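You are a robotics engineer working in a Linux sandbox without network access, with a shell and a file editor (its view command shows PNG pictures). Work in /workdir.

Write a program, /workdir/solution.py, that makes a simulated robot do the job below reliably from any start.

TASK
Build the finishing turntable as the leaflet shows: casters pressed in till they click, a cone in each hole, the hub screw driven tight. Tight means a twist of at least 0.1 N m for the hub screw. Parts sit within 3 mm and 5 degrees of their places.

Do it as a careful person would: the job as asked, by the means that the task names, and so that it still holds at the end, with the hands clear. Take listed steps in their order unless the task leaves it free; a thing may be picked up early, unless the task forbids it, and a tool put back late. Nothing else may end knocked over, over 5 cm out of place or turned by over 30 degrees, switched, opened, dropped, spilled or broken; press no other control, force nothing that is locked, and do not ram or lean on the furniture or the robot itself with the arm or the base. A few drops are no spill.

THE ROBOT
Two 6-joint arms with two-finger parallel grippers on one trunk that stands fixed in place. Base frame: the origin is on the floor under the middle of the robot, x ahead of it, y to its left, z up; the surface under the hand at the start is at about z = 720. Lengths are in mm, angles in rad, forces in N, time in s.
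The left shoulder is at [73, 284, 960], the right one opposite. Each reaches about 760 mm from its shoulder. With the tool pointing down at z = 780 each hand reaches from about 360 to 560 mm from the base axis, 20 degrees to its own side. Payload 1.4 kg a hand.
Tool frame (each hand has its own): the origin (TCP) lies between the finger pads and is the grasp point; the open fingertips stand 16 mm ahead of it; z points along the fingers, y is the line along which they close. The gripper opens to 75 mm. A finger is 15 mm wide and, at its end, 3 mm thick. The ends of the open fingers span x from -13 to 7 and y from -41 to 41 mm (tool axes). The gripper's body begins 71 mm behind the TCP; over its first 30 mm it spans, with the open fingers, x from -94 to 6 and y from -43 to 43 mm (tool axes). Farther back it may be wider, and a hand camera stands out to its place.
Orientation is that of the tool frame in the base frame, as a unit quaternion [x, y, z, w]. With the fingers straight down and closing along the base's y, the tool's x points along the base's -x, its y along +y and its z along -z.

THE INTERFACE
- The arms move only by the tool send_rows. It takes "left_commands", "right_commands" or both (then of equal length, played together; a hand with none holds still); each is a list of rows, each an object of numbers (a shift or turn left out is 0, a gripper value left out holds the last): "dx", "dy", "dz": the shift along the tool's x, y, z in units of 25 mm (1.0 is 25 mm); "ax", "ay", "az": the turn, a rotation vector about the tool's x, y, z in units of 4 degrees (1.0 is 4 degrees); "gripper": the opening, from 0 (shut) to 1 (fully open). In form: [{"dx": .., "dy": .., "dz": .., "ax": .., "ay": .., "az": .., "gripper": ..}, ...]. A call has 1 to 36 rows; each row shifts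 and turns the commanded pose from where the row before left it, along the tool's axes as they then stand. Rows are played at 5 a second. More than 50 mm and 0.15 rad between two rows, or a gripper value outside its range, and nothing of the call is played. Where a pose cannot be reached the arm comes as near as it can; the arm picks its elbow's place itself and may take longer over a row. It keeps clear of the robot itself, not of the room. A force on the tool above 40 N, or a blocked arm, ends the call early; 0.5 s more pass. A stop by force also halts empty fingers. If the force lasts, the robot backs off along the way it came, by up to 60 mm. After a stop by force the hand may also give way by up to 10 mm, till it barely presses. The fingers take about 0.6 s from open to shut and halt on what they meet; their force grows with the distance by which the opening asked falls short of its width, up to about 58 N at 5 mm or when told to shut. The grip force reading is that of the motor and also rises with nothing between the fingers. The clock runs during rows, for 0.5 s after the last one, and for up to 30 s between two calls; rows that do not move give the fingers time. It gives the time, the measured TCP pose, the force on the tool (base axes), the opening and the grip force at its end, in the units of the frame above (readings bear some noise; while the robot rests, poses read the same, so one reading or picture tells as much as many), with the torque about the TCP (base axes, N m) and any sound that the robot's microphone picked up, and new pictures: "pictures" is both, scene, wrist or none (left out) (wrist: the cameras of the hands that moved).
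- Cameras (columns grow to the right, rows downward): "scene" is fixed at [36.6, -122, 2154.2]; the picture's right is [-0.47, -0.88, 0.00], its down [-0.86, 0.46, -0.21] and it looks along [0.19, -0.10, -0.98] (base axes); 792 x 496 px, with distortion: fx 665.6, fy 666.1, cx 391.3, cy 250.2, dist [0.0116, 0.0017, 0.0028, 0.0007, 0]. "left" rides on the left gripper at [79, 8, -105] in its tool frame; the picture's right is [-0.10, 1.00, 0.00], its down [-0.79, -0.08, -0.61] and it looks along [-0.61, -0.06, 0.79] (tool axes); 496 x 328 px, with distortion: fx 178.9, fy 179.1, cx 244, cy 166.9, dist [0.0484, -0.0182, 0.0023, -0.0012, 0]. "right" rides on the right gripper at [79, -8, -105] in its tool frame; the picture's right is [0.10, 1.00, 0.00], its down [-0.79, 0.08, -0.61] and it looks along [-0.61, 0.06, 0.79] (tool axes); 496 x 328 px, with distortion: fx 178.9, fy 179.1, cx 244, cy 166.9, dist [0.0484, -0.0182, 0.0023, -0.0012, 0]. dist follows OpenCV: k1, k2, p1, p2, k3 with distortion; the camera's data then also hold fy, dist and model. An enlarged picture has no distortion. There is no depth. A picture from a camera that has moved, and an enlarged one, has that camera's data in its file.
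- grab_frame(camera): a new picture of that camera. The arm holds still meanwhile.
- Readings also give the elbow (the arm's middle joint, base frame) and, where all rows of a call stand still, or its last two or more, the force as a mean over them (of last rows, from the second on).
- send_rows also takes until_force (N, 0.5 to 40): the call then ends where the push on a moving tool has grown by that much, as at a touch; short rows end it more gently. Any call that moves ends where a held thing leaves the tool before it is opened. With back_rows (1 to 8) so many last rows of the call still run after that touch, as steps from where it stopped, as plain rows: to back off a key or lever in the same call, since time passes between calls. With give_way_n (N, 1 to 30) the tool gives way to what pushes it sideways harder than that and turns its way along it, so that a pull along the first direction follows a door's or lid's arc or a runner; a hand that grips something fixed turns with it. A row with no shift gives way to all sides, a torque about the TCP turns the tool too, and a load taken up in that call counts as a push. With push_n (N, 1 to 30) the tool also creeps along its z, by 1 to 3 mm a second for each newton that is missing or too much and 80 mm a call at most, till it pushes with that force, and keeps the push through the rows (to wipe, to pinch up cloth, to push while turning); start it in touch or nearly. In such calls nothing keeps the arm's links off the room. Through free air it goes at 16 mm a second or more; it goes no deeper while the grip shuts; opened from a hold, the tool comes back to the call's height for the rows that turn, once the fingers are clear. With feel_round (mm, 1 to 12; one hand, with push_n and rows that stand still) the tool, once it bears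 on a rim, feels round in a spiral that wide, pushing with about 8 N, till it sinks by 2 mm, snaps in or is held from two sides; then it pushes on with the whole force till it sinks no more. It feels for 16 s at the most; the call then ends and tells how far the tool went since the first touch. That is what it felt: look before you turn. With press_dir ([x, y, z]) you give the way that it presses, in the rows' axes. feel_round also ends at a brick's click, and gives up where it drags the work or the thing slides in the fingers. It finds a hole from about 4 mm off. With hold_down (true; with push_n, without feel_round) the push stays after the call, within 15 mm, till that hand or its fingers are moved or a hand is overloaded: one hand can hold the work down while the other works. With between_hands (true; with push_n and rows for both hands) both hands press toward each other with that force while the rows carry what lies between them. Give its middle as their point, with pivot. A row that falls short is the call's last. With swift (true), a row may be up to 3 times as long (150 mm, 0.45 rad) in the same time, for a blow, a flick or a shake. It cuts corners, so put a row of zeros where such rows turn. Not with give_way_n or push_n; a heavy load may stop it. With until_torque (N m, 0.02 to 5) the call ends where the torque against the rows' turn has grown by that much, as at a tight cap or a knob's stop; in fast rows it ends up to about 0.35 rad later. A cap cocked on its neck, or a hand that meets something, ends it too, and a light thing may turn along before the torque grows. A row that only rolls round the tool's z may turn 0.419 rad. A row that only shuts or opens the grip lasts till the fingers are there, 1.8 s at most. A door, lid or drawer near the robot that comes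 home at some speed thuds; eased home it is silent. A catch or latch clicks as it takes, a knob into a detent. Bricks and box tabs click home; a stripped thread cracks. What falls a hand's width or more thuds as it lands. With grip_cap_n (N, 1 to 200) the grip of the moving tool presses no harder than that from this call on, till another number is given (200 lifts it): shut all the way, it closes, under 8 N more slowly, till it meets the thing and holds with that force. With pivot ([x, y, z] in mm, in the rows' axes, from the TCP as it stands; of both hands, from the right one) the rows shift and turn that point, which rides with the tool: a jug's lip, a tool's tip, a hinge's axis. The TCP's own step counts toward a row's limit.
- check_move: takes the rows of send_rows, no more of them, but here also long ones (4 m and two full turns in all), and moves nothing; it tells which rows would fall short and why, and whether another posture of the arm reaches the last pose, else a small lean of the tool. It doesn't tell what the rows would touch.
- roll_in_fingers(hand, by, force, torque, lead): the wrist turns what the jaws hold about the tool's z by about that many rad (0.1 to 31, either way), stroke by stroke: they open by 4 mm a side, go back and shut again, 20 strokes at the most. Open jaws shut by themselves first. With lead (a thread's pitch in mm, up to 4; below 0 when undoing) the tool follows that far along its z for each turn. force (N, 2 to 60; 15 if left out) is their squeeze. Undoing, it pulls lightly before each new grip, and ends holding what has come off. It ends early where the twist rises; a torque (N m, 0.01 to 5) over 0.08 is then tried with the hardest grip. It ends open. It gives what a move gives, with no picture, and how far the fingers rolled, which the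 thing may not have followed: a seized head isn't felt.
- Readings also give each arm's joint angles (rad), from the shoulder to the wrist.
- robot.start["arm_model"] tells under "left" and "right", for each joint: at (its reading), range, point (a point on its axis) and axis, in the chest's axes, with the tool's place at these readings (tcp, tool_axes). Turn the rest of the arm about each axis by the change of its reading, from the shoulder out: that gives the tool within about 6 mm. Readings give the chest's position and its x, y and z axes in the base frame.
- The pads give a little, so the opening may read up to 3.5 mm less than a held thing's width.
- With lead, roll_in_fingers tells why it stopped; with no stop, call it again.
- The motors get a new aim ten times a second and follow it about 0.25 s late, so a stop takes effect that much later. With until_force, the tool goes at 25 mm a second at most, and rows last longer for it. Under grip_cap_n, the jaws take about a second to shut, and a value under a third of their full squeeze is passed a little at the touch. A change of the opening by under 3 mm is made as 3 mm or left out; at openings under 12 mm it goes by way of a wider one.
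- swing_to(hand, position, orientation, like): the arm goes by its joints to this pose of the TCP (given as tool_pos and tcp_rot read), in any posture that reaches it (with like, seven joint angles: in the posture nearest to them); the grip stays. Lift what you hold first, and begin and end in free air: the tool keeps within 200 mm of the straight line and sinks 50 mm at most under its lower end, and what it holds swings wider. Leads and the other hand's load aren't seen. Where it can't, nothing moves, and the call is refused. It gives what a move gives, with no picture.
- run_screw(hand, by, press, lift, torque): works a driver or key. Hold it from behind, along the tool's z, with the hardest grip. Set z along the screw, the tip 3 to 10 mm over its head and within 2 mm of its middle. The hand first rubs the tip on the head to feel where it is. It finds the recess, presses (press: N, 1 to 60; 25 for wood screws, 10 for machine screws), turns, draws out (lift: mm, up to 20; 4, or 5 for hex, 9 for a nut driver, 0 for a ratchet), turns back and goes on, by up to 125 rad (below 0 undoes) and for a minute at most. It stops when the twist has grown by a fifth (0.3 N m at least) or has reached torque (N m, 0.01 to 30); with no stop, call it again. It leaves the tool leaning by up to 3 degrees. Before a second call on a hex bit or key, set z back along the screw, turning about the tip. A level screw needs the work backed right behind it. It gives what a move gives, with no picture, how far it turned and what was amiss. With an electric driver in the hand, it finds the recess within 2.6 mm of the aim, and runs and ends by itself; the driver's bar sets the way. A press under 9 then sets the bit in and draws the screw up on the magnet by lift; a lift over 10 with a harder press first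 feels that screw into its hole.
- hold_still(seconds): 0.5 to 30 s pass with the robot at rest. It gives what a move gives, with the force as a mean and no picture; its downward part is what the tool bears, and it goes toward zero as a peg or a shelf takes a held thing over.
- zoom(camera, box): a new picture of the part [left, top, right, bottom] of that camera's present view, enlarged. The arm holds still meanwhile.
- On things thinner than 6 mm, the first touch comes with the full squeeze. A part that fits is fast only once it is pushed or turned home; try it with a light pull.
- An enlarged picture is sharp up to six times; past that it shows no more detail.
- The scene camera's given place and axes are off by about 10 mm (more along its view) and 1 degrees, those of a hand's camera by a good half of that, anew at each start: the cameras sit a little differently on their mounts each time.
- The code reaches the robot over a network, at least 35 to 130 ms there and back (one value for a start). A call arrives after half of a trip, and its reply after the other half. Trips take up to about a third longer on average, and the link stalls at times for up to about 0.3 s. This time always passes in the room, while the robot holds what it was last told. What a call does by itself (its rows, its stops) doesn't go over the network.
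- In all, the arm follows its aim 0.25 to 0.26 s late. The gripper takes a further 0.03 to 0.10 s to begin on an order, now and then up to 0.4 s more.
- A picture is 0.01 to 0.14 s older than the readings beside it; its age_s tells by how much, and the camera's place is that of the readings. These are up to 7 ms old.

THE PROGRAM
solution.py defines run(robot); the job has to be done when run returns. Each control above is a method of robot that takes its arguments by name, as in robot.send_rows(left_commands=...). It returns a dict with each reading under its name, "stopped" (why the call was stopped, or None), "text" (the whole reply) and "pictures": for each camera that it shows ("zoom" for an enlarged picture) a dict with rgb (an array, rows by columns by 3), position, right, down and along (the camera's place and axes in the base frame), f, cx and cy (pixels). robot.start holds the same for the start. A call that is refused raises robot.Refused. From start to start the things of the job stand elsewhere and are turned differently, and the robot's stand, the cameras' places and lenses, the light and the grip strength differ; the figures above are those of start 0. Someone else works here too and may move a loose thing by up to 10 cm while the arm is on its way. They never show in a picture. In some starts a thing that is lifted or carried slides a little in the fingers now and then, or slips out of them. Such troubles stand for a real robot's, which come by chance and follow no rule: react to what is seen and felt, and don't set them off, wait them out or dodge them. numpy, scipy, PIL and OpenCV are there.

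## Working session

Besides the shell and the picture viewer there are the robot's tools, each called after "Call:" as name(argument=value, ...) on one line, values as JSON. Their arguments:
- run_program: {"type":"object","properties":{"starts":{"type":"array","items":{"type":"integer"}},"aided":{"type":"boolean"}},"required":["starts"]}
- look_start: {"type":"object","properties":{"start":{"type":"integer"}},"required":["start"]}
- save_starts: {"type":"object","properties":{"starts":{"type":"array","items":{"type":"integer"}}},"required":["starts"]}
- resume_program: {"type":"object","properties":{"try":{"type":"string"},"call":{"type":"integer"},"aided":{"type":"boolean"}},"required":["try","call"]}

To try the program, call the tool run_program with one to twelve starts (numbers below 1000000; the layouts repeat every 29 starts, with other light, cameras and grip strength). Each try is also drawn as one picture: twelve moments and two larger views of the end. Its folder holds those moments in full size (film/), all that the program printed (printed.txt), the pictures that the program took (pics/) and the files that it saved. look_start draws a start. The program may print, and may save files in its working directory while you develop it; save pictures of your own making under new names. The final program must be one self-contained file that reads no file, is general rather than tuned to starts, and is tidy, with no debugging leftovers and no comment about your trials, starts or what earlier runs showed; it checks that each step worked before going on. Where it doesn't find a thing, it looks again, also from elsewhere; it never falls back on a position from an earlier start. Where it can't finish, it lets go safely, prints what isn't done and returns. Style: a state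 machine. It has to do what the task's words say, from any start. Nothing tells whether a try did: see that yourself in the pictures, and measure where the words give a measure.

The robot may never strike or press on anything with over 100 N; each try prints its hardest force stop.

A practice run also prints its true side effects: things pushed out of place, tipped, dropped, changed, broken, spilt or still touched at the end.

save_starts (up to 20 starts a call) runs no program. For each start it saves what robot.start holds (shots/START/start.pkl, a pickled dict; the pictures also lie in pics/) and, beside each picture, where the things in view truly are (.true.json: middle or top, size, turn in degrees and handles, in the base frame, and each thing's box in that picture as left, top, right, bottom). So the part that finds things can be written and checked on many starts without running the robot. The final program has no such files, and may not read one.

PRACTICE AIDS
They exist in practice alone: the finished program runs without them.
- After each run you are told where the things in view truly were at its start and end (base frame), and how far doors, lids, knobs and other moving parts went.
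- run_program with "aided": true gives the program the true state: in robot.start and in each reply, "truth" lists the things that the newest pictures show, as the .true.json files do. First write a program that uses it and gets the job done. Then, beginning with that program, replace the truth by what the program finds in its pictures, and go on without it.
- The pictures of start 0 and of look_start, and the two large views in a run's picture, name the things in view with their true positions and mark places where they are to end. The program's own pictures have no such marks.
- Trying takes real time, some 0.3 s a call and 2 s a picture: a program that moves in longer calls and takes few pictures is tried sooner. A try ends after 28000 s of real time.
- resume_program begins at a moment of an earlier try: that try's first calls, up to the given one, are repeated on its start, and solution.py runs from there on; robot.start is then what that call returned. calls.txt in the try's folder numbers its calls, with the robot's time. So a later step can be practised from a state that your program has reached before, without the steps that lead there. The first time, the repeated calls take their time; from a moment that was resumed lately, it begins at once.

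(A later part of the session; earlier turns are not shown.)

```bash
cd /workdir && cat src/a_geometry.py src/c_view.py src/d_shapes.py
```

```text
import cv2
import numpy as np
from scipy.spatial.transform import Rotation

cv2.setNumThreads(1)


# ---------------------------------------------------------------- poses (4 x 4, mm)

def turn(axis, angle):
    """Pose(s) turned about axis 0, 1 or 2."""
    angle = np.asarray(angle, float)
    T = np.tile(np.eye(4), angle.shape + (1, 1))
    i, j = (axis + 1) % 3, (axis + 2) % 3
    T[..., i, i] = T[..., j, j] = np.cos(angle)
    T[..., j, i] = np.sin(angle)
    T[..., i, j] = -T[..., j, i]
    return T


def shift(x=0.0, y=0.0, z=0.0):
    """Pose(s) shifted by x, y, z."""
    p = np.stack(np.broadcast_arrays(x, y, z), -1).astype(float)
    T = np.tile(np.eye(4), p.shape[:-1] + (1, 1))
    T[..., :3, 3] = p
    return T


def inverse(T):
    U = np.array(T)
    U[..., :3, :3] = np.swapaxes(T[..., :3, :3], -1, -2)
    U[..., :3, 3] = -(U[..., :3, :3] @ T[..., :3, 3:])[..., 0]
    return U


def carry(T, points):
    """Points (n x 3) taken through pose(s) T."""
    return points @ np.swapaxes(T[..., :3, :3], -1, -2) + T[..., None, :3, 3]


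def place(T):
    return T[..., :3, 3]


def placed(T, position):
    U = np.array(T)
    U[..., :3, 3] = position
    return U


def raised(T, height):
    return shift(z=height) @ T


def nudged(T, step):
    """T turned about its own origin by step[:3] and shifted by step[3:], in the outer axes."""
    U = np.array(T)
    U[:3, :3] = cv2.Rodrigues(np.array(step[:3], float))[0] @ T[:3, :3]
    U[:3, 3] += step[3:]
    return U


def step_between(A, B):
    """The step for which nudged(A, step) is B."""
    return np.r_[Rotation.from_matrix(B[:3, :3] @ A[:3, :3].T).as_rotvec(), place(B) - place(A)]


def length(v):
    return np.linalg.norm(v, axis=-1)


def unit(v):
    return v / np.maximum(length(v), 1e-9)[..., None]


def ring(radius, z, count, centre=(0.0, 0.0)):
    a = np.arange(count) * 2 * np.pi / count
    return np.c_[centre[0] + radius * np.cos(a), centre[1] + radius * np.sin(a), np.full(count, float(z))]


def tilt_of(T):
    """Angle (degrees) between the pose's z and the vertical."""
    return np.degrees(np.arccos(np.clip(T[..., 2, 2], -1, 1)))


def leaning(position, heading, tilt):
    """Pose whose z leans by tilt toward the compass heading (degrees); its y stays level."""
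    return placed(turn(2, np.radians(heading)) @ turn(1, np.radians(tilt)), position)


FINGERS_DOWN = np.diag([-1.0, 1.0, -1.0, 1.0])


def hand_pose(position, yaw, pitch):
    """Tool pose whose fingers point down and, by pitch, toward the heading yaw (degrees)."""
    return leaning(position, yaw, -np.asarray(pitch)) @ FINGERS_DOWN


# ---------------------------------------------------------------- arm kinematics

SIDES = {"left": 1.0, "right": -1.0}
SHOULDER_OUT, UPPER_ARM, FOREARM, WRIST = 20.0, 264.0, (245.0, 60.0), 74.0
WRIST_TO_TCP = np.array([44.0, 0.0, 166.25])
JOINT_LOW = np.array([-2.583, -1.535, 0.30, -1.535, 0.035, -2.059])
JOINT_HIGH = np.array([3.019, 2.059, 3.054, 1.535, 3.106, 2.059])


def shoulder(side):
    return np.array([60.0, 300.0 * side, 960.0])


def joint_frames(side, q):
    """For joint angles (... x 6): a point on each joint's axis, the axes, and the tool pose."""
    q = np.asarray(q, float)
    links = ((shift(*shoulder(side)), 2, -side, 0.0), (shift(SHOULDER_OUT), 1, 1.0, 0.0),
             (shift(z=UPPER_ARM), 1, 1.0, np.pi / 2), (shift(FOREARM[0], 0, FOREARM[1]), 1, 1.0, np.pi / 2),
             (shift(z=-WRIST), 0, side, np.pi / 2), (np.eye(4), 2, side, 0.0))
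    T, points, axes = np.eye(4), [], []
    for k, (link, axis, sense, zero) in enumerate(links):
        T = T @ link @ turn(axis, sense * (q[..., k] - zero))
        points.append(place(T))
        axes.append(sense * T[..., :3, axis])
    return np.stack(points, -2), np.stack(axes, -2), T @ FINGERS_DOWN @ shift(*WRIST_TO_TCP)


def forward(side, q):
    return joint_frames(side, q)[2]


def joints_for(side, T):
    """Elbow-up joint angles for tool pose(s) T; an arm too short for it comes out straight."""
    wrist = place(T) - T[..., :3, :3] @ WRIST_TO_TCP - shoulder(side)
    swing = np.arctan2(wrist[..., 1], wrist[..., 0])
    M = turn(2, -swing) @ T @ FINGERS_DOWN
    pitch = np.arctan2(M[..., 0, 2], M[..., 2, 2])
    out = length(wrist[..., :2]) - SHOULDER_OUT + WRIST * np.sin(pitch)
    up = wrist[..., 2] + WRIST * np.cos(pitch)
    fore = np.hypot(*FOREARM)
    cosine = np.clip((out ** 2 + up ** 2 - UPPER_ARM ** 2 - fore ** 2) / (2 * UPPER_ARM * fore), -1, 1)
    bend = np.arccos(cosine)
    lift = np.arctan2(out, up) - np.arctan2(fore * np.sin(bend), UPPER_ARM + fore * cosine)
    elbow = bend + np.arctan2(FOREARM[1], FOREARM[0])
    return np.stack([-side * swing, lift, elbow, pitch + np.pi - lift - elbow,
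                     np.pi / 2 - side * np.arcsin(np.clip(M[..., 1, 2], -1, 1)),
                     side * np.arctan2(M[..., 1, 0], M[..., 1, 1])], -1)


def joint_room(q):
    """How far (rad) the joints are from their nearest end."""
    return np.minimum(q - JOINT_LOW, JOINT_HIGH - q).min(-1)
# ---------------------------------------------------------------- pictures and edge fitting

def picture_pose(picture):
    axes = np.array([picture["right"], picture["down"], picture["along"]], float).T
    T = placed(np.eye(4), picture["position"])
    T[:3, :3] = Rotation.from_matrix(axes).as_matrix()
    return T


def sample(image, uv):
    """Bilinear samples of an image at pixel positions (... x 2)."""
    flat = np.asarray(uv, np.float32).reshape(-1, 2)
    count = len(flat)
    grid = np.zeros((-(-max(count, 1) // 1024) * 1024, 2), np.float32)
    grid[:count] = flat
    out = cv2.remap(image, grid.reshape(-1, 1024, 2), None, cv2.INTER_LINEAR, borderMode=cv2.BORDER_REPLICATE)
    return out.reshape((-1,) + image.shape[2:])[:count].reshape(np.shape(uv)[:-1] + image.shape[2:])


class View:
    """One undistorted picture of a hand camera, with the arm's state when it was taken."""

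    def __init__(self, picture, hand, q, play, opening):
        self.rgb = np.ascontiguousarray(picture["rgb"], np.uint8)
        self.focal, self.centre = float(picture["f"]), np.array([picture["cx"], picture["cy"]], float)
        self.size = np.array(self.rgb.shape[1::-1])
        self.hand, self.q, self.play, self.opening = hand, q, play, opening
        self.smooth = cv2.GaussianBlur(self.rgb.astype(np.float32), (0, 0), 0.7)
        self.clear = np.ones(self.rgb.shape[:2], np.uint8)
        self.pose = self.tool = None

    @property
    def eye(self):
        return place(self.pose)

    def project(self, points):
        local = (points - self.eye) @ self.pose[:3, :3]
        return local[..., :2] / np.maximum(local[..., 2:], 1.0) * self.focal + self.centre

    def scale(self, point):
        """Pixels per mm at a point."""
        return self.focal / np.maximum((point - self.eye) @ self.pose[:3, 2], 1.0)

    def rays(self, uv):
        flat = (np.asarray(uv, float) - self.centre) / self.focal
        return unit(np.concatenate([flat, np.ones_like(flat[..., :1])], -1) @ self.pose[:3, :3].T)

    def at_height(self, uv, z):
        rays = self.rays(uv)
        return self.eye + rays * (z - self.eye[2]) / np.minimum(rays[..., 2:], -0.02)

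    def open_at(self, uv, border=2):
        """Which pixel positions lie in the picture and are not hidden by the robot."""
        inside = ((uv > border) & (uv < self.size - 1 - border)).all(-1)
        column, row = np.moveaxis(np.clip(uv, 0, self.size - 1).astype(int), -1, 0)
        return inside & (self.clear[row, column] > 0)

    def paint(self, mask, hulls, value=1):
        """Fill the outlines of convex point sets into a mask."""
        for points in hulls:
            uv = np.clip(self.project(points), -5000, 5000)
            cv2.fillConvexPoly(mask, cv2.convexHull(np.round(uv * 8).astype(np.int32)), value, shift=3)
        return mask

    def blank(self):
        return np.zeros(self.rgb.shape[:2], np.uint8)


class Edges:
    """Points on a shape's visible edges: place, tangent, outward direction, and whether
    the outside is brighter (+1), darker (-1) or either (0)."""

    def __init__(self, points, tangents, outward, contrast=0.0):
        self.points, self.tangents, self.outward = points, tangents, outward
        self.contrast = np.broadcast_to(np.asarray(contrast, float), len(points))

    def __getitem__(self, keep):
        return Edges(self.points[keep], self.tangents[keep], self.outward[keep], self.contrast[keep])

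    @staticmethod
    def join(parts):
        fields = ("points", "tangents", "outward", "contrast")
        return Edges(*(np.concatenate([getattr(part, name) for part in parts]) for name in fields))

    @staticmethod
    def circle(radius, z, count, centre=(0.0, 0.0), contrast=0.0):
        outward = ring(1.0, 0.0, count)
        return Edges(ring(radius, z, count, centre), outward[:, [1, 0, 2]] * [-1, 1, 0], outward, contrast)

    @staticmethod
    def line(a, b, outward, count, contrast=0.0):
        a, b = np.array(a, float), np.array(b, float)
        points = a + (b - a) * ((np.arange(count) + 0.5) / count)[:, None]
        return Edges(points, np.tile(unit(b - a), (count, 1)), np.tile(np.array(outward, float), (count, 1)), contrast)

    def seen(self, view, T):
        """World points, their pixels and their outward normals in the picture."""
        world = carry(T, self.points)
        R = np.swapaxes(T[..., :3, :3], -1, -2)
        uv = view.project(world)
        along = unit(view.project(world + 0.1 * self.tangents @ R) - uv)
        normal = along[..., ::-1] * [1, -1]
        side = ((view.project(world + 0.1 * self.outward @ R) - uv) * normal).sum(-1)
        return world, uv, normal * np.where(side < 0, -1, 1)[..., None]


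def edge_strength(inner, outer, contrast):
    """How much two neighbouring colours differ, relative to their brightness."""
    change = (outer - inner) / (outer + inner + 30.0)
    grey = change.mean(-1)
    tint = length(change - grey[..., None])
    return np.where(grey * contrast < 0, 0.15, 1.0) * np.sqrt(grey ** 2 + 1.5 * tint ** 2)


def find_edges(view, uv, normal, contrast, reach):
    """Search along the normals; gives the offset (px) and strength of the likeliest edge."""
    steps = np.arange(-np.ceil(reach) - 1.5, np.ceil(reach) + 1.6, 0.5)
    colours = sample(view.smooth, uv[:, None] + normal[:, None] * steps[:, None])
    strength = edge_strength(colours[:, :-4], colours[:, 4:], contrast[:, None])
    slope = length(colours[:, 4:] - colours[:, :-4])
    offsets = steps[2:-2]
    peak = (slope[:, 1:-1] >= slope[:, :-2]) & (slope[:, 1:-1] >= slope[:, 2:])
    merit = peak * np.tanh(strength[:, 1:-1] / 0.15) * np.exp(-0.5 * (offsets[1:-1] / (0.7 * reach)) ** 2)
    best, rows = merit.argmax(1) + 1, np.arange(len(uv))
    before, at, after = slope[rows, best - 1], slope[rows, best], slope[rows, best + 1]
    fraction = np.clip(0.5 * (before - after) / np.minimum(before - 2 * at + after, -1e-6), -1, 1)
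    return offsets[best] + 0.5 * fraction, strength[rows, best] * (merit.max(1) > 0)


class Fit:
    """A fitted pose, the information (6 x 6) that the pictures gave, and the share of the
    shape's edge points that were in sight and that met an edge."""

    def __init__(self, pose, information, in_sight, support):
        self.pose, self.information, self.in_sight, self.support = pose, information, in_sight, support


def spread_matrix(degrees, mm, axes=None):
    """Inverse covariance of a pose step with the given spreads, along the given axes."""
    weights = np.diag(1 / np.r_[np.radians(np.broadcast_to(degrees, 3)), np.broadcast_to(mm, 3)] ** 2)
    frame = np.kron(np.eye(2), np.eye(3) if axes is None else axes)
    return frame @ weights @ frame.T


def fit_pose(shape, start, views, prior, reaches=(3.0, 2.0, 1.2, 0.8), anchor=None, masked=True):
    """Fit a shape's edges in the views, searching as far as the reaches (mm) in turn.
    The prior is an inverse covariance about the anchor pose (or the start)."""
    T, anchor = start, start if anchor is None else anchor
    information, in_sight, support = np.zeros((6, 6)), 0.0, 0.0
    for reach_mm in reaches:
        rows, gaps, weights, widths, shares = [], [], [], [], []
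        for view in views:
            edges = shape.edges(carry(inverse(T), view.eye[None])[0])
            world, uv, normal = edges.seen(view, T)
            keep = view.open_at(uv) if masked else ((uv > 2) & (uv < view.size - 3)).all(-1)
            shares.append(keep.mean())
            if keep.sum() < 5:
                continue
            world, uv, normal = world[keep], uv[keep], normal[keep]
            scale = view.scale(world)
            reach = float(np.clip(reach_mm * np.median(scale), 1.5, 30))
            gap, strength = find_edges(view, uv, normal, edges.contrast[keep], reach)
            lateral = np.c_[normal, -(normal * (uv - view.centre)).sum(1) / view.focal]
            push = lateral @ view.pose[:3, :3].T * scale[:, None]
            noise = np.hypot(0.5, 0.15 * scale)
            rows.append(np.c_[np.cross(world - place(T), push), push] / noise[:, None])
            gaps.append(gap / noise)
            weights.append(np.tanh(strength / 0.07) ** 2)
            widths.append(np.maximum(0.35 * reach / noise, 1.0))
        if not rows:
            return Fit(T, np.zeros((6, 6)), 0.0, 0.0)
        J, gap, weight, width = (np.concatenate(v) for v in (rows, gaps, weights, widths))
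        step, pull = np.zeros(6), step_between(T, anchor)
        for slack in (2.0, 1.4, 1.0, 1.0):
            trust = 0.3 * weight / (1 + ((gap - J @ step) / (width * slack)) ** 2) ** 2
            information = J.T @ (J * trust[:, None])
            step = np.linalg.solve(information + prior, J.T @ (trust * gap) + prior @ pull)
        T = nudged(T, step)
        in_sight = max(shares)
        support = float(np.mean(weight * np.exp(-0.5 * ((gap - J @ step) / 1.3) ** 2)))
    return Fit(T, information, in_sight, support)
# ---------------------------------------------------------------- shapes of the kit and the hand

TABLE = 720.0


class Plate:
    """A flat wooden part with a pattern of holes; its origin is the middle of its underside."""

    def __init__(self, name, half, thickness, holes, hole_radius):
        self.name, self.half, self.thickness = name, half, thickness
        self.holes, self.hole_radius = np.array(holes, float).reshape(-1, 2), hole_radius
        self.filled = set()
        self.extras = []
        if len(half) == 1:
            self.rim = ring(half[0], thickness, 40)
            self.outline = Edges.circle(half[0], thickness, 90, contrast=-1)
        else:
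            self.rim = np.array([[a * half[0], b * half[1], thickness] for a, b in ((1, 1), (-1, 1), (-1, -1), (1, -1))])
            self.outline = Edges.join([Edges.line(a, b, unit((a + b) * [1, 1, 0]), 20, -1)
                                       for a, b in zip(self.rim, np.roll(self.rim, -1, 0))])
        self.hole_edges = [Edges.circle(hole_radius, thickness, 16, hole, 1) for hole in self.holes]

    def hole(self, index):
        return np.r_[self.holes[index], self.thickness]

    def edges(self, eye):
        empty = [edges for index, edges in enumerate(self.hole_edges) if index not in self.filled]
        return Edges.join([self.outline] + empty + self.extras)

    def hulls(self, T):
        return [carry(T, np.r_[self.rim, self.rim * [1, 1, 0]])]
```

```bash
cd /workdir && cat src/e_calibration.py src/f_plates.py devtools.py dev/rec.py t1.py exp/e5.py mont.py
```

```text
# ---------------------------------------------------------------- calibration of the arms

def gravity_torques(points, axes, tool):
    """Torque (N m) of the links' weight about each joint."""
    hand = points[..., 4, :] + 70 * tool[..., :3, 2]
    middles = [(points[..., k, :] + points[..., k + 1, :]) / 2 for k in (1, 2, 3)] + [points[..., 4, :], hand]
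    torques = np.zeros(points.shape[:-1])
    for last, (middle, mass) in enumerate(zip(middles, (1.47, 0.98, 0.47, 0.4, 0.6)), 2):
        moment = np.cross(middle[..., None, :] - points[..., :last, :], [0, 0, -9.81e-3 * mass])
        torques[..., :last] += (moment * axes[..., :last, :]).sum(-1)
    return torques


class Calibration:
    """Where the hands and their cameras truly are, learnt from pictures of the wooden plates.

    Per arm: joint offsets, sag under gravity, gear play, the stand's tilt and shift, and the
    camera's turn and shift on its mount. Each resting place of a plate is solved for as well."""

    MEAN = np.r_[np.zeros(6), 0, .0007, .001, .01, .015, 0, -.003, -.002, -.0005, -.001, -.001, -.001,
                 0, -.01, 0, np.zeros(9)]
    SPREAD = np.r_[.012, .012, .012, .06, .03, .05, 1e-6, .001, .002, .007, .012, 1e-6, np.full(6, .0008),
                   .007, .006, 1e-6, 12, 6, 8, np.full(3, .006), np.full(3, 5.0)]
    SIZE = len(MEAN)
    JOINT_NOISE = 0.0007

    def __init__(self, mounts):
        self.nominal = mounts
        self.values = {hand: self.MEAN.copy() for hand in SIDES}
        self.fingers = {hand: [] for hand in SIDES}
        self.spots, self.rests, self.sightings = [], [], []

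    def mount(self, hand):
        return nudged(self.nominal[hand], self.values[hand][24:])

    def tool_in_camera(self, hand):
        T = inverse(self.mount(hand))
        return placed(T, np.median(self.fingers[hand], 0)) if self.fingers[hand] else T

    def frames(self, hand, q, play):
        value, side = self.values[hand], SIDES[hand]
        torques = gravity_torques(*joint_frames(side, q))
        points, axes, flange = joint_frames(side, q + value[:6] + value[6:12] * torques + value[12:18] * play)
        stand = nudged(shift(*shoulder(side)), value[18:24]) @ shift(*-shoulder(side))
        return carry(stand, points), axes @ stand[:3, :3].T, stand @ flange, torques

    def camera(self, hand, q, play):
        return self.frames(hand, q, play)[2] @ self.mount(hand)

    def tool(self, hand, q, play=0.0):
        return self.camera(hand, q, play) @ self.tool_in_camera(hand)

    def joints(self, hand, T, play=0.0):
        """The joint readings at which the tool truly has the pose(s) T."""
        side = SIDES[hand]
        q = joints_for(side, T)
        for _ in range(4):
            q = joints_for(side, T @ inverse(self.tool(hand, q, play)) @ forward(side, q))
        return q

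    def locate(self, view):
        view.pose = self.camera(view.hand, view.q, view.play)
        view.tool = view.pose @ self.tool_in_camera(view.hand)

    def new_spot(self, pose, height):
        """Note a plate lying level at the given height; gives the number of that resting place."""
        self.spots.append(pose)
        self.rests.append(height)
        return len(self.spots) - 1

    def add(self, view, spot, fit):
        frame = np.kron(np.eye(2), view.pose[:3, :3])
        self.sightings.append((view.hand, view.q, view.play, spot, inverse(view.pose) @ fit.pose,
                               frame.T @ fit.information @ frame))

    def _arm_equations(self, hand, start, H, g):
        sightings = [s for s in self.sightings if s[0] == hand]
        if not sightings:
            return
        plays = np.array([s[2] for s in sightings])
        frames = zip(*self.frames(hand, np.array([s[1] for s in sightings]), plays))
        mount = self.mount(hand)
        for (_, _, play, spot, seen, information), (points, axes, flange, torques) in zip(sightings, frames):
            camera = flange @ mount
            implied = camera @ seen

            def turning(about, through):
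                return np.c_[about, np.cross(about, place(implied) - through)].T

            def moving(along):
                return np.r_[np.zeros((3, 3)), along]

            joints, R = turning(axes, points), flange[:3, :3]
            J = np.c_[joints, joints * torques, joints * play, turning(np.eye(3), points[0]), moving(np.eye(3)),
                      turning(R.T, place(camera)), moving(R), -np.eye(6)]
            frame = np.kron(np.eye(2), camera[:3, :3])
            information = frame @ information @ frame.T
            noise = self.JOINT_NOISE ** 2 * joints @ joints.T + np.diag([1e-6] * 3 + [0.04] * 3)
            weight = information @ np.linalg.inv(np.eye(6) + noise @ information)
            gap = step_between(self.spots[spot], implied)
            yield np.r_[start:start + self.SIZE, 2 * self.SIZE + 6 * spot + np.arange(6)], J, weight, gap

    def solve(self, rounds=2, strict=True):
        count = 2 * self.SIZE + 6 * len(self.spots)
        for _ in range(rounds):
            H, g = np.zeros((count, count)), np.zeros(count)

            def add(columns, J, weight, gap):
                H[np.ix_(columns, columns)] += J.T @ weight @ J
                g[columns] -= J.T @ weight @ gap

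            for start, hand in zip((0, self.SIZE), SIDES):
                own = start + np.arange(self.SIZE)
                add(own, np.eye(self.SIZE), np.diag(self.SPREAD ** -2), self.values[hand] - self.MEAN)
                if self.fingers[hand]:
                    tcp = carry(self.mount(hand), np.median(self.fingers[hand], 0)[None])[0]
                    J = np.c_[np.cross(np.eye(3), tcp - place(self.mount(hand))).T, np.eye(3)]
                    add(own[24:], J, np.eye(3) / 0.8 ** 2, tcp)
                for columns, J, weight, gap in self._arm_equations(hand, start, H, g):
                    add(columns, J, weight / (1 + gap @ weight @ gap / 15 * strict), gap)
            for spot, (pose, height) in enumerate(zip(self.spots, self.rests)):
                gap = np.r_[np.cross([0, 0, 1], pose[:3, 2]), 0, 0, pose[2, 3] - height]
                loose = 1.0 if height == TABLE else 5.0
                add(2 * self.SIZE + 6 * spot + np.arange(6), np.eye(6),
                    spread_matrix((0.03 * loose, 0.03 * loose, 90), (300, 300, 0.1 * loose)), gap)
            step = np.linalg.solve(H, g)
            for start, hand in zip((0, self.SIZE), SIDES):
                self.values[hand] += step[start:start + self.SIZE]
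            self.spots = [nudged(pose, s) for pose, s in zip(self.spots, step[2 * self.SIZE:].reshape(-1, 6))]
# ---------------------------------------------------------------- finding the wooden plates

def find_holes(view, height):
    """Dark round spots in wood, as rows of x, y and radius on a level plane."""
    red = view.smooth[..., 0]
    size = int(np.clip(26 * view.scale(view.at_height(view.size / 2, height)), 25, 121)) | 1
    around = cv2.morphologyEx(red, cv2.MORPH_CLOSE, np.ones((size, size), np.uint8))
    dark = ((red < 0.66 * around) & (around > 50) & (view.clear > 0)).astype(np.uint8)
    holes = []
    for contour in cv2.findContours(dark, cv2.RETR_LIST, cv2.CHAIN_APPROX_NONE)[0]:
        if not 8 <= len(contour) <= 4 * size:
            continue
        rim = view.at_height(contour[:, 0], height)[:, :2]
        middle = (rim.min(0) + rim.max(0)) / 2
        radii = length(rim - middle)
        radius = radii.mean() + 0.5 / view.scale(np.r_[middle, height])
        if 2.5 < radius < 11.5 and radii.std() < 0.22 * radius:
            holes.append(np.r_[middle, radius])
    return np.array(holes).reshape(-1, 3)


def match_holes(plate, holes, least):
    """Ways to lay a plate's hole pattern on found holes: (pattern indices, found holes, heading, middle)."""
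    found = holes[abs(holes[:, 2] / plate.hole_radius - 1) < 0.3]
    if not least <= len(found) <= 40:
        return []
    spots, pattern = found[:, 0] + 1j * found[:, 1], plate.holes[:, 0] + 1j * plate.holes[:, 1]
    i, j = np.triu_indices(len(spots), 1)
    a, b = np.nonzero(~np.eye(len(pattern), dtype=bool))
    factor = (spots[j] - spots[i])[:, None] / (pattern[b] - pattern[a])
    middle = spots[i][:, None] - factor * pattern[a]
    fits = abs(abs(factor) - 1) < 0.14
    factor, middle = factor[fits], middle[fits]
    gaps = abs((middle[:, None] + factor[:, None] * pattern)[..., None] - spots)
    near = gaps.min(2) < 7.0
    matches = []
    for k in np.argsort(-(near * (1 - gaps.min(2) / 30)).sum(1)):
        if near[k].sum() < least or len(matches) == 3:
            break
        if all(abs(middle[k] - other[3]) > 20 for other in matches):
            matches.append((np.nonzero(near[k])[0], found[gaps[k].argmin(1)[near[k]]], np.angle(factor[k]), middle[k]))
    return matches


def find_plate(plate, view, holes, height, spread=(4.0, 15.0)):
    """The best fit of a plate whose underside is at about the given height, or None."""
    best = None
    prior = spread_matrix((spread[0], spread[0], 60), (100, 100, spread[1]))
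    for indices, found, heading, middle in match_holes(plate, holes, 4):
        pixels = view.project(np.c_[found[:, :2], np.full(len(found), height + plate.thickness)])
        level = T = leaning([middle.real, middle.imag, height], np.degrees(heading), 0)
        points = np.array([plate.hole(index) for index in indices])
        for _ in range(4):
            gap = (pixels - view.project(carry(T, points))).ravel()
            J = np.array([(view.project(carry(nudged(T, 1e-4 * e), points)) - pixels).ravel() + gap
                          for e in np.eye(6)]).T / 1e-4
            T = nudged(T, np.linalg.solve(J.T @ J + prior, J.T @ gap + prior @ step_between(T, level)))
        square = len(plate.half) == 2 and plate.half[0] == plate.half[1]
        for angle in (0, 60, 120) if square else (0,):
            start = T @ turn(2, np.radians(angle))
            fit = fit_pose(plate, start, [view], prior, (2.5, 1.5, 1.0), level @ turn(2, np.radians(angle)))
            if fit.in_sight > 0.45 and fit.support > 0.55 and (best is None or fit.support > best.support):
                best = fit
    return best
import pickle, cv2, numpy as np, glob
from mont import mont
np.set_printoptions(precision=2,suppress=True,linewidth=200)
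def source(): return '\n\n'.join(open(f).read() for f in sorted(glob.glob('/workdir/src/*.py')))
def load(run):
    out=[]
    with open(f'/workdir/runs/{run}/log.pkl','rb') as f:
        while True:
            try: n,k,r=pickle.load(f)
            except Exception: break
            if n!='start' and isinstance(r,dict):
                for p in r.get('pictures',{}).values(): p['rgb']=cv2.imdecode(p['rgb'],1)
            out.append((n,k,r))
    return out


# ---- development harness
import pickle as _pk, sys as _sys, time as _time, traceback as _tb
class Recorder:
    def __init__(s, robot):
        s._r = robot; s.Refused = robot.Refused; s.start = robot.start; s.n = 0; s.t = 0.0
        s._f = open('log.pkl', 'wb'); _pk.dump(('start', {}, robot.start), s._f)
    def __getattr__(s, name):
        fn = getattr(s._r, name)
        def call(**k):
            try: r = fn(**k)
            except s.Refused as e:
                _pk.dump((name, k, str(e)), s._f); s._f.flush(); print('REFUSED', name, e); raise
            s.n += 1; s.t = r.get('time_s', s.t); s.last = r
            if 'truth' in r and r['truth']: s.truth = r['truth']
            d = dict(r)
            if 'pictures' in d: d['pictures'] = {c: dict(p, rgb=cv2.imencode('.png', p['rgb'])[1]) for c, p in r['pictures'].items()}
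            _pk.dump((name, k, d), s._f); s._f.flush()
            return r
        return call
from devtools import *
exec(source())
def views(run):
    L=load(run); st=L[0][2]; last=st; out=[]
    tool=lambda r,h: placed(np.block([[Rotation.from_quat(r[h+'_tcp_rot']).as_matrix(),np.zeros((3,1))],[np.array([[0,0,0,1]])]]),r[h+'_tool_pos'])
    mounts={h:inverse(tool(st,h))@picture_pose(st['pictures'][h]) for h in SIDES}
    cmd={}
    for n,k,r in L[1:]:
        if isinstance(r,str): continue
        if n=='swing_to': cmd[k['hand']]=np.delete(k['like'],2)
        if 'time_s' in r: last=r
        if n=='zoom':
            h=k['camera']; p=r['pictures']['zoom']; q=joints_for(SIDES[h],picture_pose(p)@inverse(mounts[h]))
            out.append(View(p,h,q,np.tanh((cmd[h]-q)/0.004),last[h+'_grip_width']))
    return st,mounts,out
if __name__=='__main__':
    st,mounts,V=views('009_start9'); cal=Calibration(mounts)
    base=Plate('base',(86,86),20,ring(64,0,6)[:,:2],8); plat=Plate('platter',(92,),12,ring(70,0,6)[:,:2],4)
    spot={}
    for i,v in enumerate(V):
        cal.locate(v)
        for p in (base,plat):
            f=find_plate(p,v,find_holes(v,TABLE+p.thickness),TABLE)
            if f:
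                if p.name not in spot: spot[p.name]=cal.new_spot(f.pose,TABLE)
                k=min(range(6),key=lambda k:length(step_between(cal.spots[spot[p.name]],f.pose@turn(2,k*np.pi/3))[:3])); f.pose=f.pose@turn(2,k*np.pi/3)
                cal.add(v,spot[p.name],f); print(i,p.name,round(f.support,2),round(f.in_sight,2),place(f.pose),tilt_of(f.pose).round(1))
    cal.solve(3,False); cal.solve(2)
    for h,q,pl,s,Z,I in cal.sightings:
        g=step_between(cal.spots[s],cal.camera(h,q,pl)@Z); print(h,s,np.degrees(g[:3]),g[3:])
    for i in (7,9,12,3):
        v=V[i]; cal.locate(v); print(i,find_holes(v,738).round(1).tolist())
    X,Y=np.meshgrid(np.arange(760,280,-.75),np.arange(-180,-560,-.75),indexing='ij'); ims=[]
    for i in (7,9): ims.append(sample(V[i].rgb,V[i].project(np.dstack([X,Y,0*X+738])))[:,:,::-1])
    ims.append(sample(V[3].rgb,V[3].project(np.dstack([X,Y+420,0*X+738])))[:,:,::-1])
    cv2.imwrite('view/a.png',np.hstack(ims))
def run(robot):
    _sys.stdout=open('out.txt','w',buffering=1)
    robot=Recorder(robot)
    try: go(robot)
    except Exception: _tb.print_exc(file=_sys.stdout)
def go(robot):
    def swing(h,T,g=None):
        q=joints_for(SIDES[h],T)
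        robot.swing_to(hand=h,position=place(T).tolist(),orientation=Rotation.from_matrix(T[:3,:3]).as_quat().tolist(),like=[q[0],q[1],0,*q[2:]])
        robot.send_rows(**{h+'_commands':[{} if g is None else {'gripper':g}]*2},pictures='none')
    for h,s in SIDES.items(): swing(h,hand_pose([298,370*s,990],0,3))
    tr={t['name']:np.array(t['centre']) for t in robot.start['truth']}
    for h,s in SIDES.items():
        for x,y,z,p in ((298,370,990,3),(500,370,950,15),(500,110,950,15),(298,110,990,3)):
            swing(h,hand_pose([x,y*s,z],0,p))
            robot.zoom(camera=h,box=[120,0,368,162])
            if y>300 and s<0: robot.zoom(camera=h,box=[0,0,248,162])
        c=tr['turntable base'].copy(); c[2]=740
        if h=='left' and c[1]<-50: c=tr['turntable platter']
        az=np.degrees(np.arctan2(c[1]-300*s,c[0]-60))
        for dy,p,g in ((-55,10,0.55),(55,10,0.2),(0,32,0.9)):
            for pp in (p,p+8,p+16,p+24):
                T=hand_pose([0,0,0],az+dy,pp); T=placed(T,c-T[:3,:3]@(np.array([-0.5,0,0.866])*310+[79,0,-105]))
                if joint_room(joints_for(s,T))>0.05 and T[2,3]>830 and T[0,3]<540: break
            else: print('none',h,dy); continue
            if T[2,3]<900 and c[1]-T[1,3]>100: T=raised(T,900-T[2,3])
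            swing(h,T,g); robot.zoom(camera=h,box=[129,70,359,220])
        swing(h,hand_pose([298,370*s,990],0,3),1)
import sys, cv2, numpy as np
def mont(out, files, cols=2, size=None, label=True):
    ims=[]
    for f in files:
        im=cv2.imread(f) if isinstance(f,str) else f.copy()
        if size is None: size=(im.shape[1],im.shape[0])
        s=min(size[0]/im.shape[1],size[1]/im.shape[0])
        im=cv2.resize(im,None,fx=s,fy=s,interpolation=cv2.INTER_AREA if s<1 else cv2.INTER_CUBIC)
        c=np.zeros((size[1],size[0],3),np.uint8); c[:min(im.shape[0],size[1]),:min(im.shape[1],size[0])]=im[:size[1],:size[0]]
        if label and isinstance(f,str): cv2.putText(c,f.split('/')[-1][:-4],(4,14),0,0.45,(0,255,255),1)
        ims.append(c)
    while len(ims)%cols: ims.append(np.zeros_like(ims[0]))
    cv2.imwrite(out,np.vstack([np.hstack(ims[i:i+cols]) for i in range(0,len(ims),cols)]))
if __name__=='__main__':
    out=sys.argv[1]; cols=int(sys.argv[2]); w=int(sys.argv[3]); files=sys.argv[4:]
    im=cv2.imread(files[0]); mont(out,files,cols,(w,int(w*im.shape[0]/im.shape[1])))
```

View /workdir/start0/pics/000_scene.png

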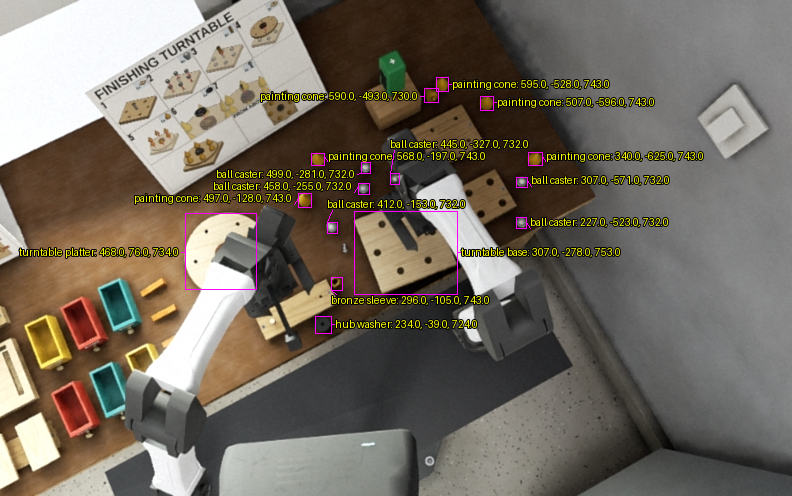

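```bash
cd /workdir && ls view runs runs/009_start9 runs/009_start9/* | head -150; cat shots/9/pics/*scene.true.json | head -60
```

```text
runs/009_start9/calls.txt
runs/009_start9/film.png
runs/009_start9/log.pkl
runs/009_start9/out.txt
runs/009_start9/printed.txt
runs/009_start9/solution.py

runs:
002_start1
004_start4
005_start4
006_start1
006_start4
006_start7
007_start1
007_start14
007_start2
008_start16
008_start25
009_start0
009_start11
009_start13
009_start14
009_start17
009_start18
009_start2
009_start22
009_start25
009_start26
009_start4
009_start9

runs/009_start9:
calls.txt
film
film.png
log.pkl
out.txt
pics
printed.txt
solution.py

runs/009_start9/film:
00_0s.png
01_6s.png
02_6s.png
03_12s.png
04_17s.png
05_23s.png
06_23s.png
07_28s.png
08_35s.png
09_40s.png
10_40s.png
11_44s.png

runs/009_start9/pics:
000_left.json
000_left.png
000_right.json
000_right.png
000_scene.json
000_scene.png
008_zoom.json
008_zoom.png
011_zoom.json
011_zoom.png
014_zoom.json
014_zoom.png
018_zoom.json
018_zoom.png
021_zoom.json
021_zoom.png
025_zoom.json
025_zoom.png
028_zoom.json
028_zoom.png
034_zoom.json
034_zoom.png
035_zoom.json
035_zoom.png
039_zoom.json
039_zoom.png
040_zoom.json
040_zoom.png
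043_zoom.json
043_zoom.png
046_zoom.json
046_zoom.png
050_zoom.json
050_zoom.png
053_zoom.json
053_zoom.png
057_zoom.json
057_zoom.png

view:
a.png
b.png
m0.png
m12.png
m16.png
m4.png
m8.png
pnp.pkl
{"time_s": 0.0, "things": [{"name": "turntable base", "centre": [541.0, -92.0, 753.0], "size": [172.0, 172.0, 67.0], "yaw": -101.0, "tilt": 0, "foot_top_z": [720.0, 787.0], "box": [369, 177, 458, 265]}, {"name": "bronze sleeve", "centre": [412.0, 231.0, 743.0], "size": [20.0, 20.0, 46.0], "yaw": 57.0, "tilt": 0, "foot_top_z": [720.0, 766.0], "box": [252, 309, 268, 321]}, {"name": "turntable platter", "centre": [556.0, 165.0, 734.0], "size": [184.0, 184.0, 28.0], "yaw": -86.0, "tilt": 0, "foot_top_z": [720.0, 748.0], "box": [237, 191, 332, 284]}, {"name": "hub washer", "centre": [373.0, -76.0, 724.0], "size": [34.0, 34.0, 9.0], "yaw": 78.0, "tilt": 0, "foot_top_z": [720.0, 729.0], "box": [413, 298, 431, 316]}, {"name": "painting cone", "centre": [533.0, -212.0, 730.0], "size": [28.0, 28.0, 46.0], "yaw": 151.0, "tilt": 115, "foot_top_z": [703.0, 758.0], "box": [463, 206, 486, 220]}, {"name": "painting cone", "centre": [331.0, -332.0, 743.0], "size": [28.0, 28.0, 46.0], "yaw": -64.0, "tilt": 0, "foot_top_z": [720.0, 766.0], "box": [549, 296, 565, 311]}, {"name": "painting cone", "centre": [333.0, -223.0, 743.0], "size": [28.0, 28.0, 46.0], "yaw": 178.0, "tilt": 0, "foot_top_z": [720.0, 766.0], "box": [494, 306, 509, 321]}, {"name": "painting cone", "centre": [604.0, -497.0, 730.0], "size": [28.0, 28.0, 46.0], "yaw": -15.0, "tilt": 115, "foot_top_z": [703.0, 758.0], "box": [595, 148, 615, 163]}, {"name": "painting cone", "centre": [597.0, -250.0, 743.0], "size": [28.0, 28.0, 46.0], "yaw": 121.0, "tilt": 0, "foot_top_z": [720.0, 766.0], "box": [479, 173, 495, 187]}, {"name": "painting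 cone", "centre": [399.0, -208.0, 743.0], "size": [28.0, 28.0, 46.0], "yaw": 42.0, "tilt": 0, "foot_top_z": [720.0, 766.0], "box": [479, 274, 495, 288]}, {"name": "ball caster", "centre": [341.0, -278.0, 731.0], "size": [22.0, 22.0, 24.0], "yaw": 105.0, "tilt": 72, "foot_top_z": [713.0, 749.0], "box": [522, 296, 535, 310]}, {"name": "ball caster", "centre": [494.0, -331.0, 732.0], "size": [22.0, 22.0, 24.0], "yaw": -40.0, "tilt": 0, "foot_top_z": [720.0, 744.0], "box": [532, 216, 544, 228]}, {"name": "ball caster", "centre": [437.0, -490.0, 732.0], "size": [22.0, 22.0, 24.0], "yaw": -170.0, "tilt": 0, "foot_top_z": [720.0, 744.0], "box": [617, 230, 631, 241]}, {"name": "ball caster", "centre": [367.0, -128.0, 732.0], "size": [22.0, 22.0, 24.0], "yaw": -153.0, "tilt": 0, "foot_top_z": [720.0, 744.0], "box": [444, 299, 455, 311]}, {"name": "ball caster", "centre": [482.0, -261.0, 732.0], "size": [22.0, 22.0, 24.0], "yaw": -141.0, "tilt": 0, "foot_top_z": [720.0, 744.0], "box": [499, 228, 511, 241]}, {"name": "ball caster", "centre": [482.0, -418.0, 732.0], "size": [22.0, 22.0, 24.0], "yaw": -167.0, "tilt": 0, "foot_top_z": [720.0, 744.0], "box": [577, 214, 589, 226]}]}
```

```bash
cd /workdir && python mont.py view/a.png 3 496 runs/009_start9/pics/*zoom.png && ls runs/002_start1/pics runs/004_start4/pics runs/008_start25/pics | grep png | tr '\n' ' '
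```

```text
000_left.png 000_right.png 000_scene.png 000_left.png 000_right.png 000_scene.png 001_zoom.png 002_zoom.png 003_zoom.png 004_zoom.png 005_zoom.png 006_zoom.png 007_zoom.png 008_zoom.png 009_zoom.png 010_zoom.png 011_zoom.png 000_left.png 000_right.png 000_scene.png 004_zoom.png 005_zoom.png 006_zoom.png 007_zoom.png 008_zoom.png 009_zoom.png 010_zoom.png 011_zoom.png 012_zoom.png 015_zoom.png 016_zoom.png 023_zoom.png 024_zoom.png 030_zoom.png 031_zoom.png 037_zoom.png 038_zoom.png 044_zoom.png 045_zoom.png 051_zoom.png 052_zoom.png 058_zoom.png 059_zoom.png 
```

View /workdir/view/a.png

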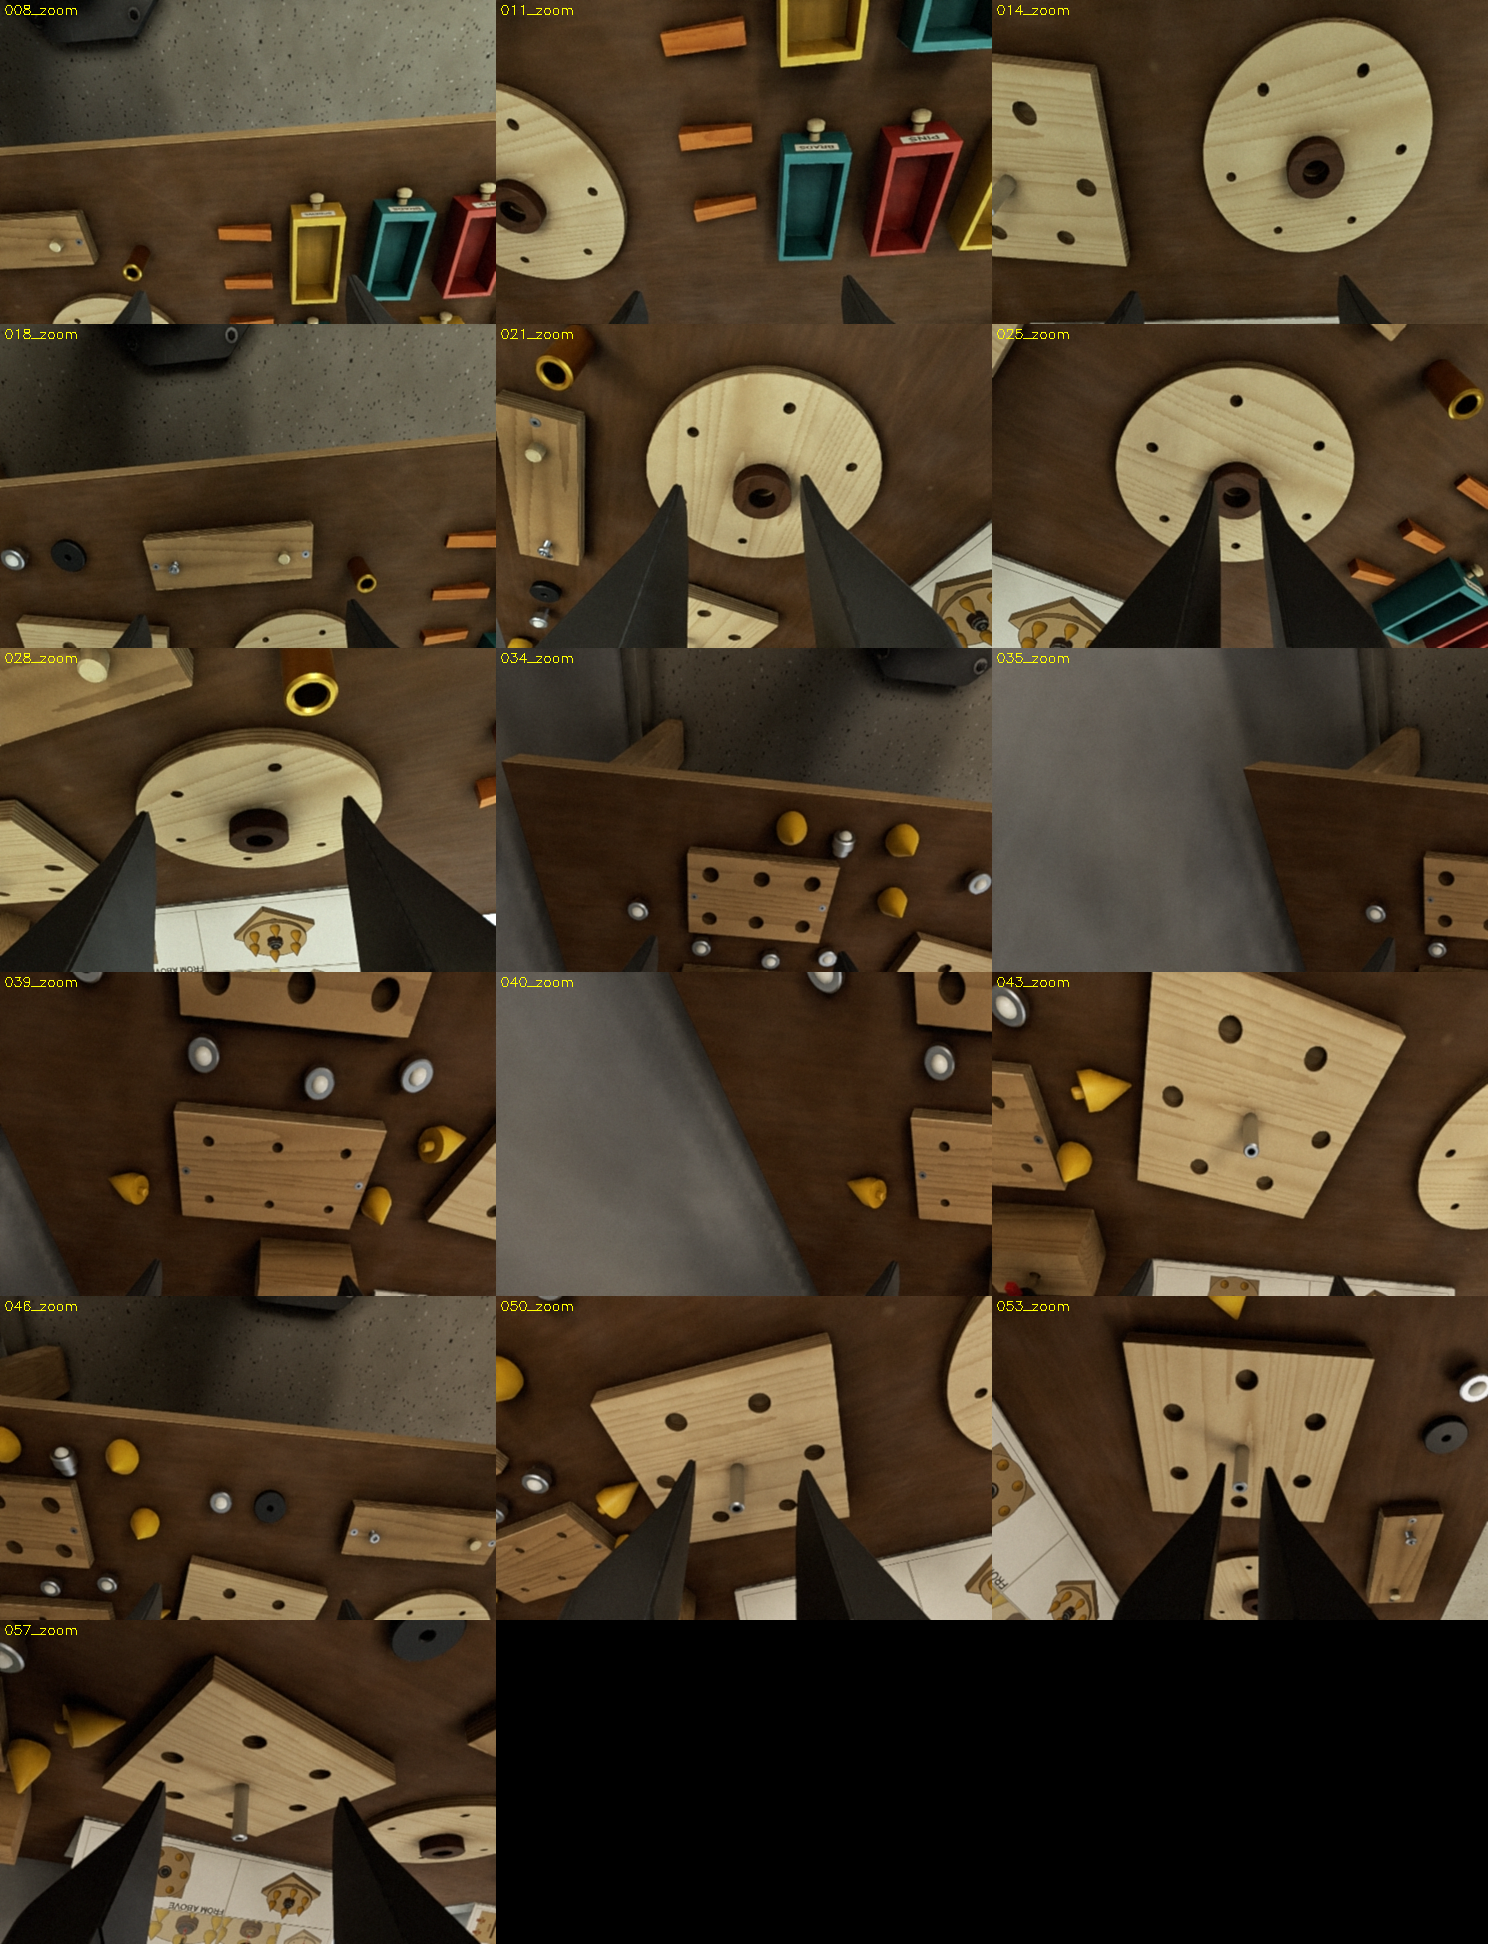

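```bash
cd /workdir && python mont.py view/a.png 3 600 runs/004_start4/pics/*zoom.png; python mont.py view/b.png 4 450 runs/008_start25/pics/*zoom.png
```

```text
(no output)
```

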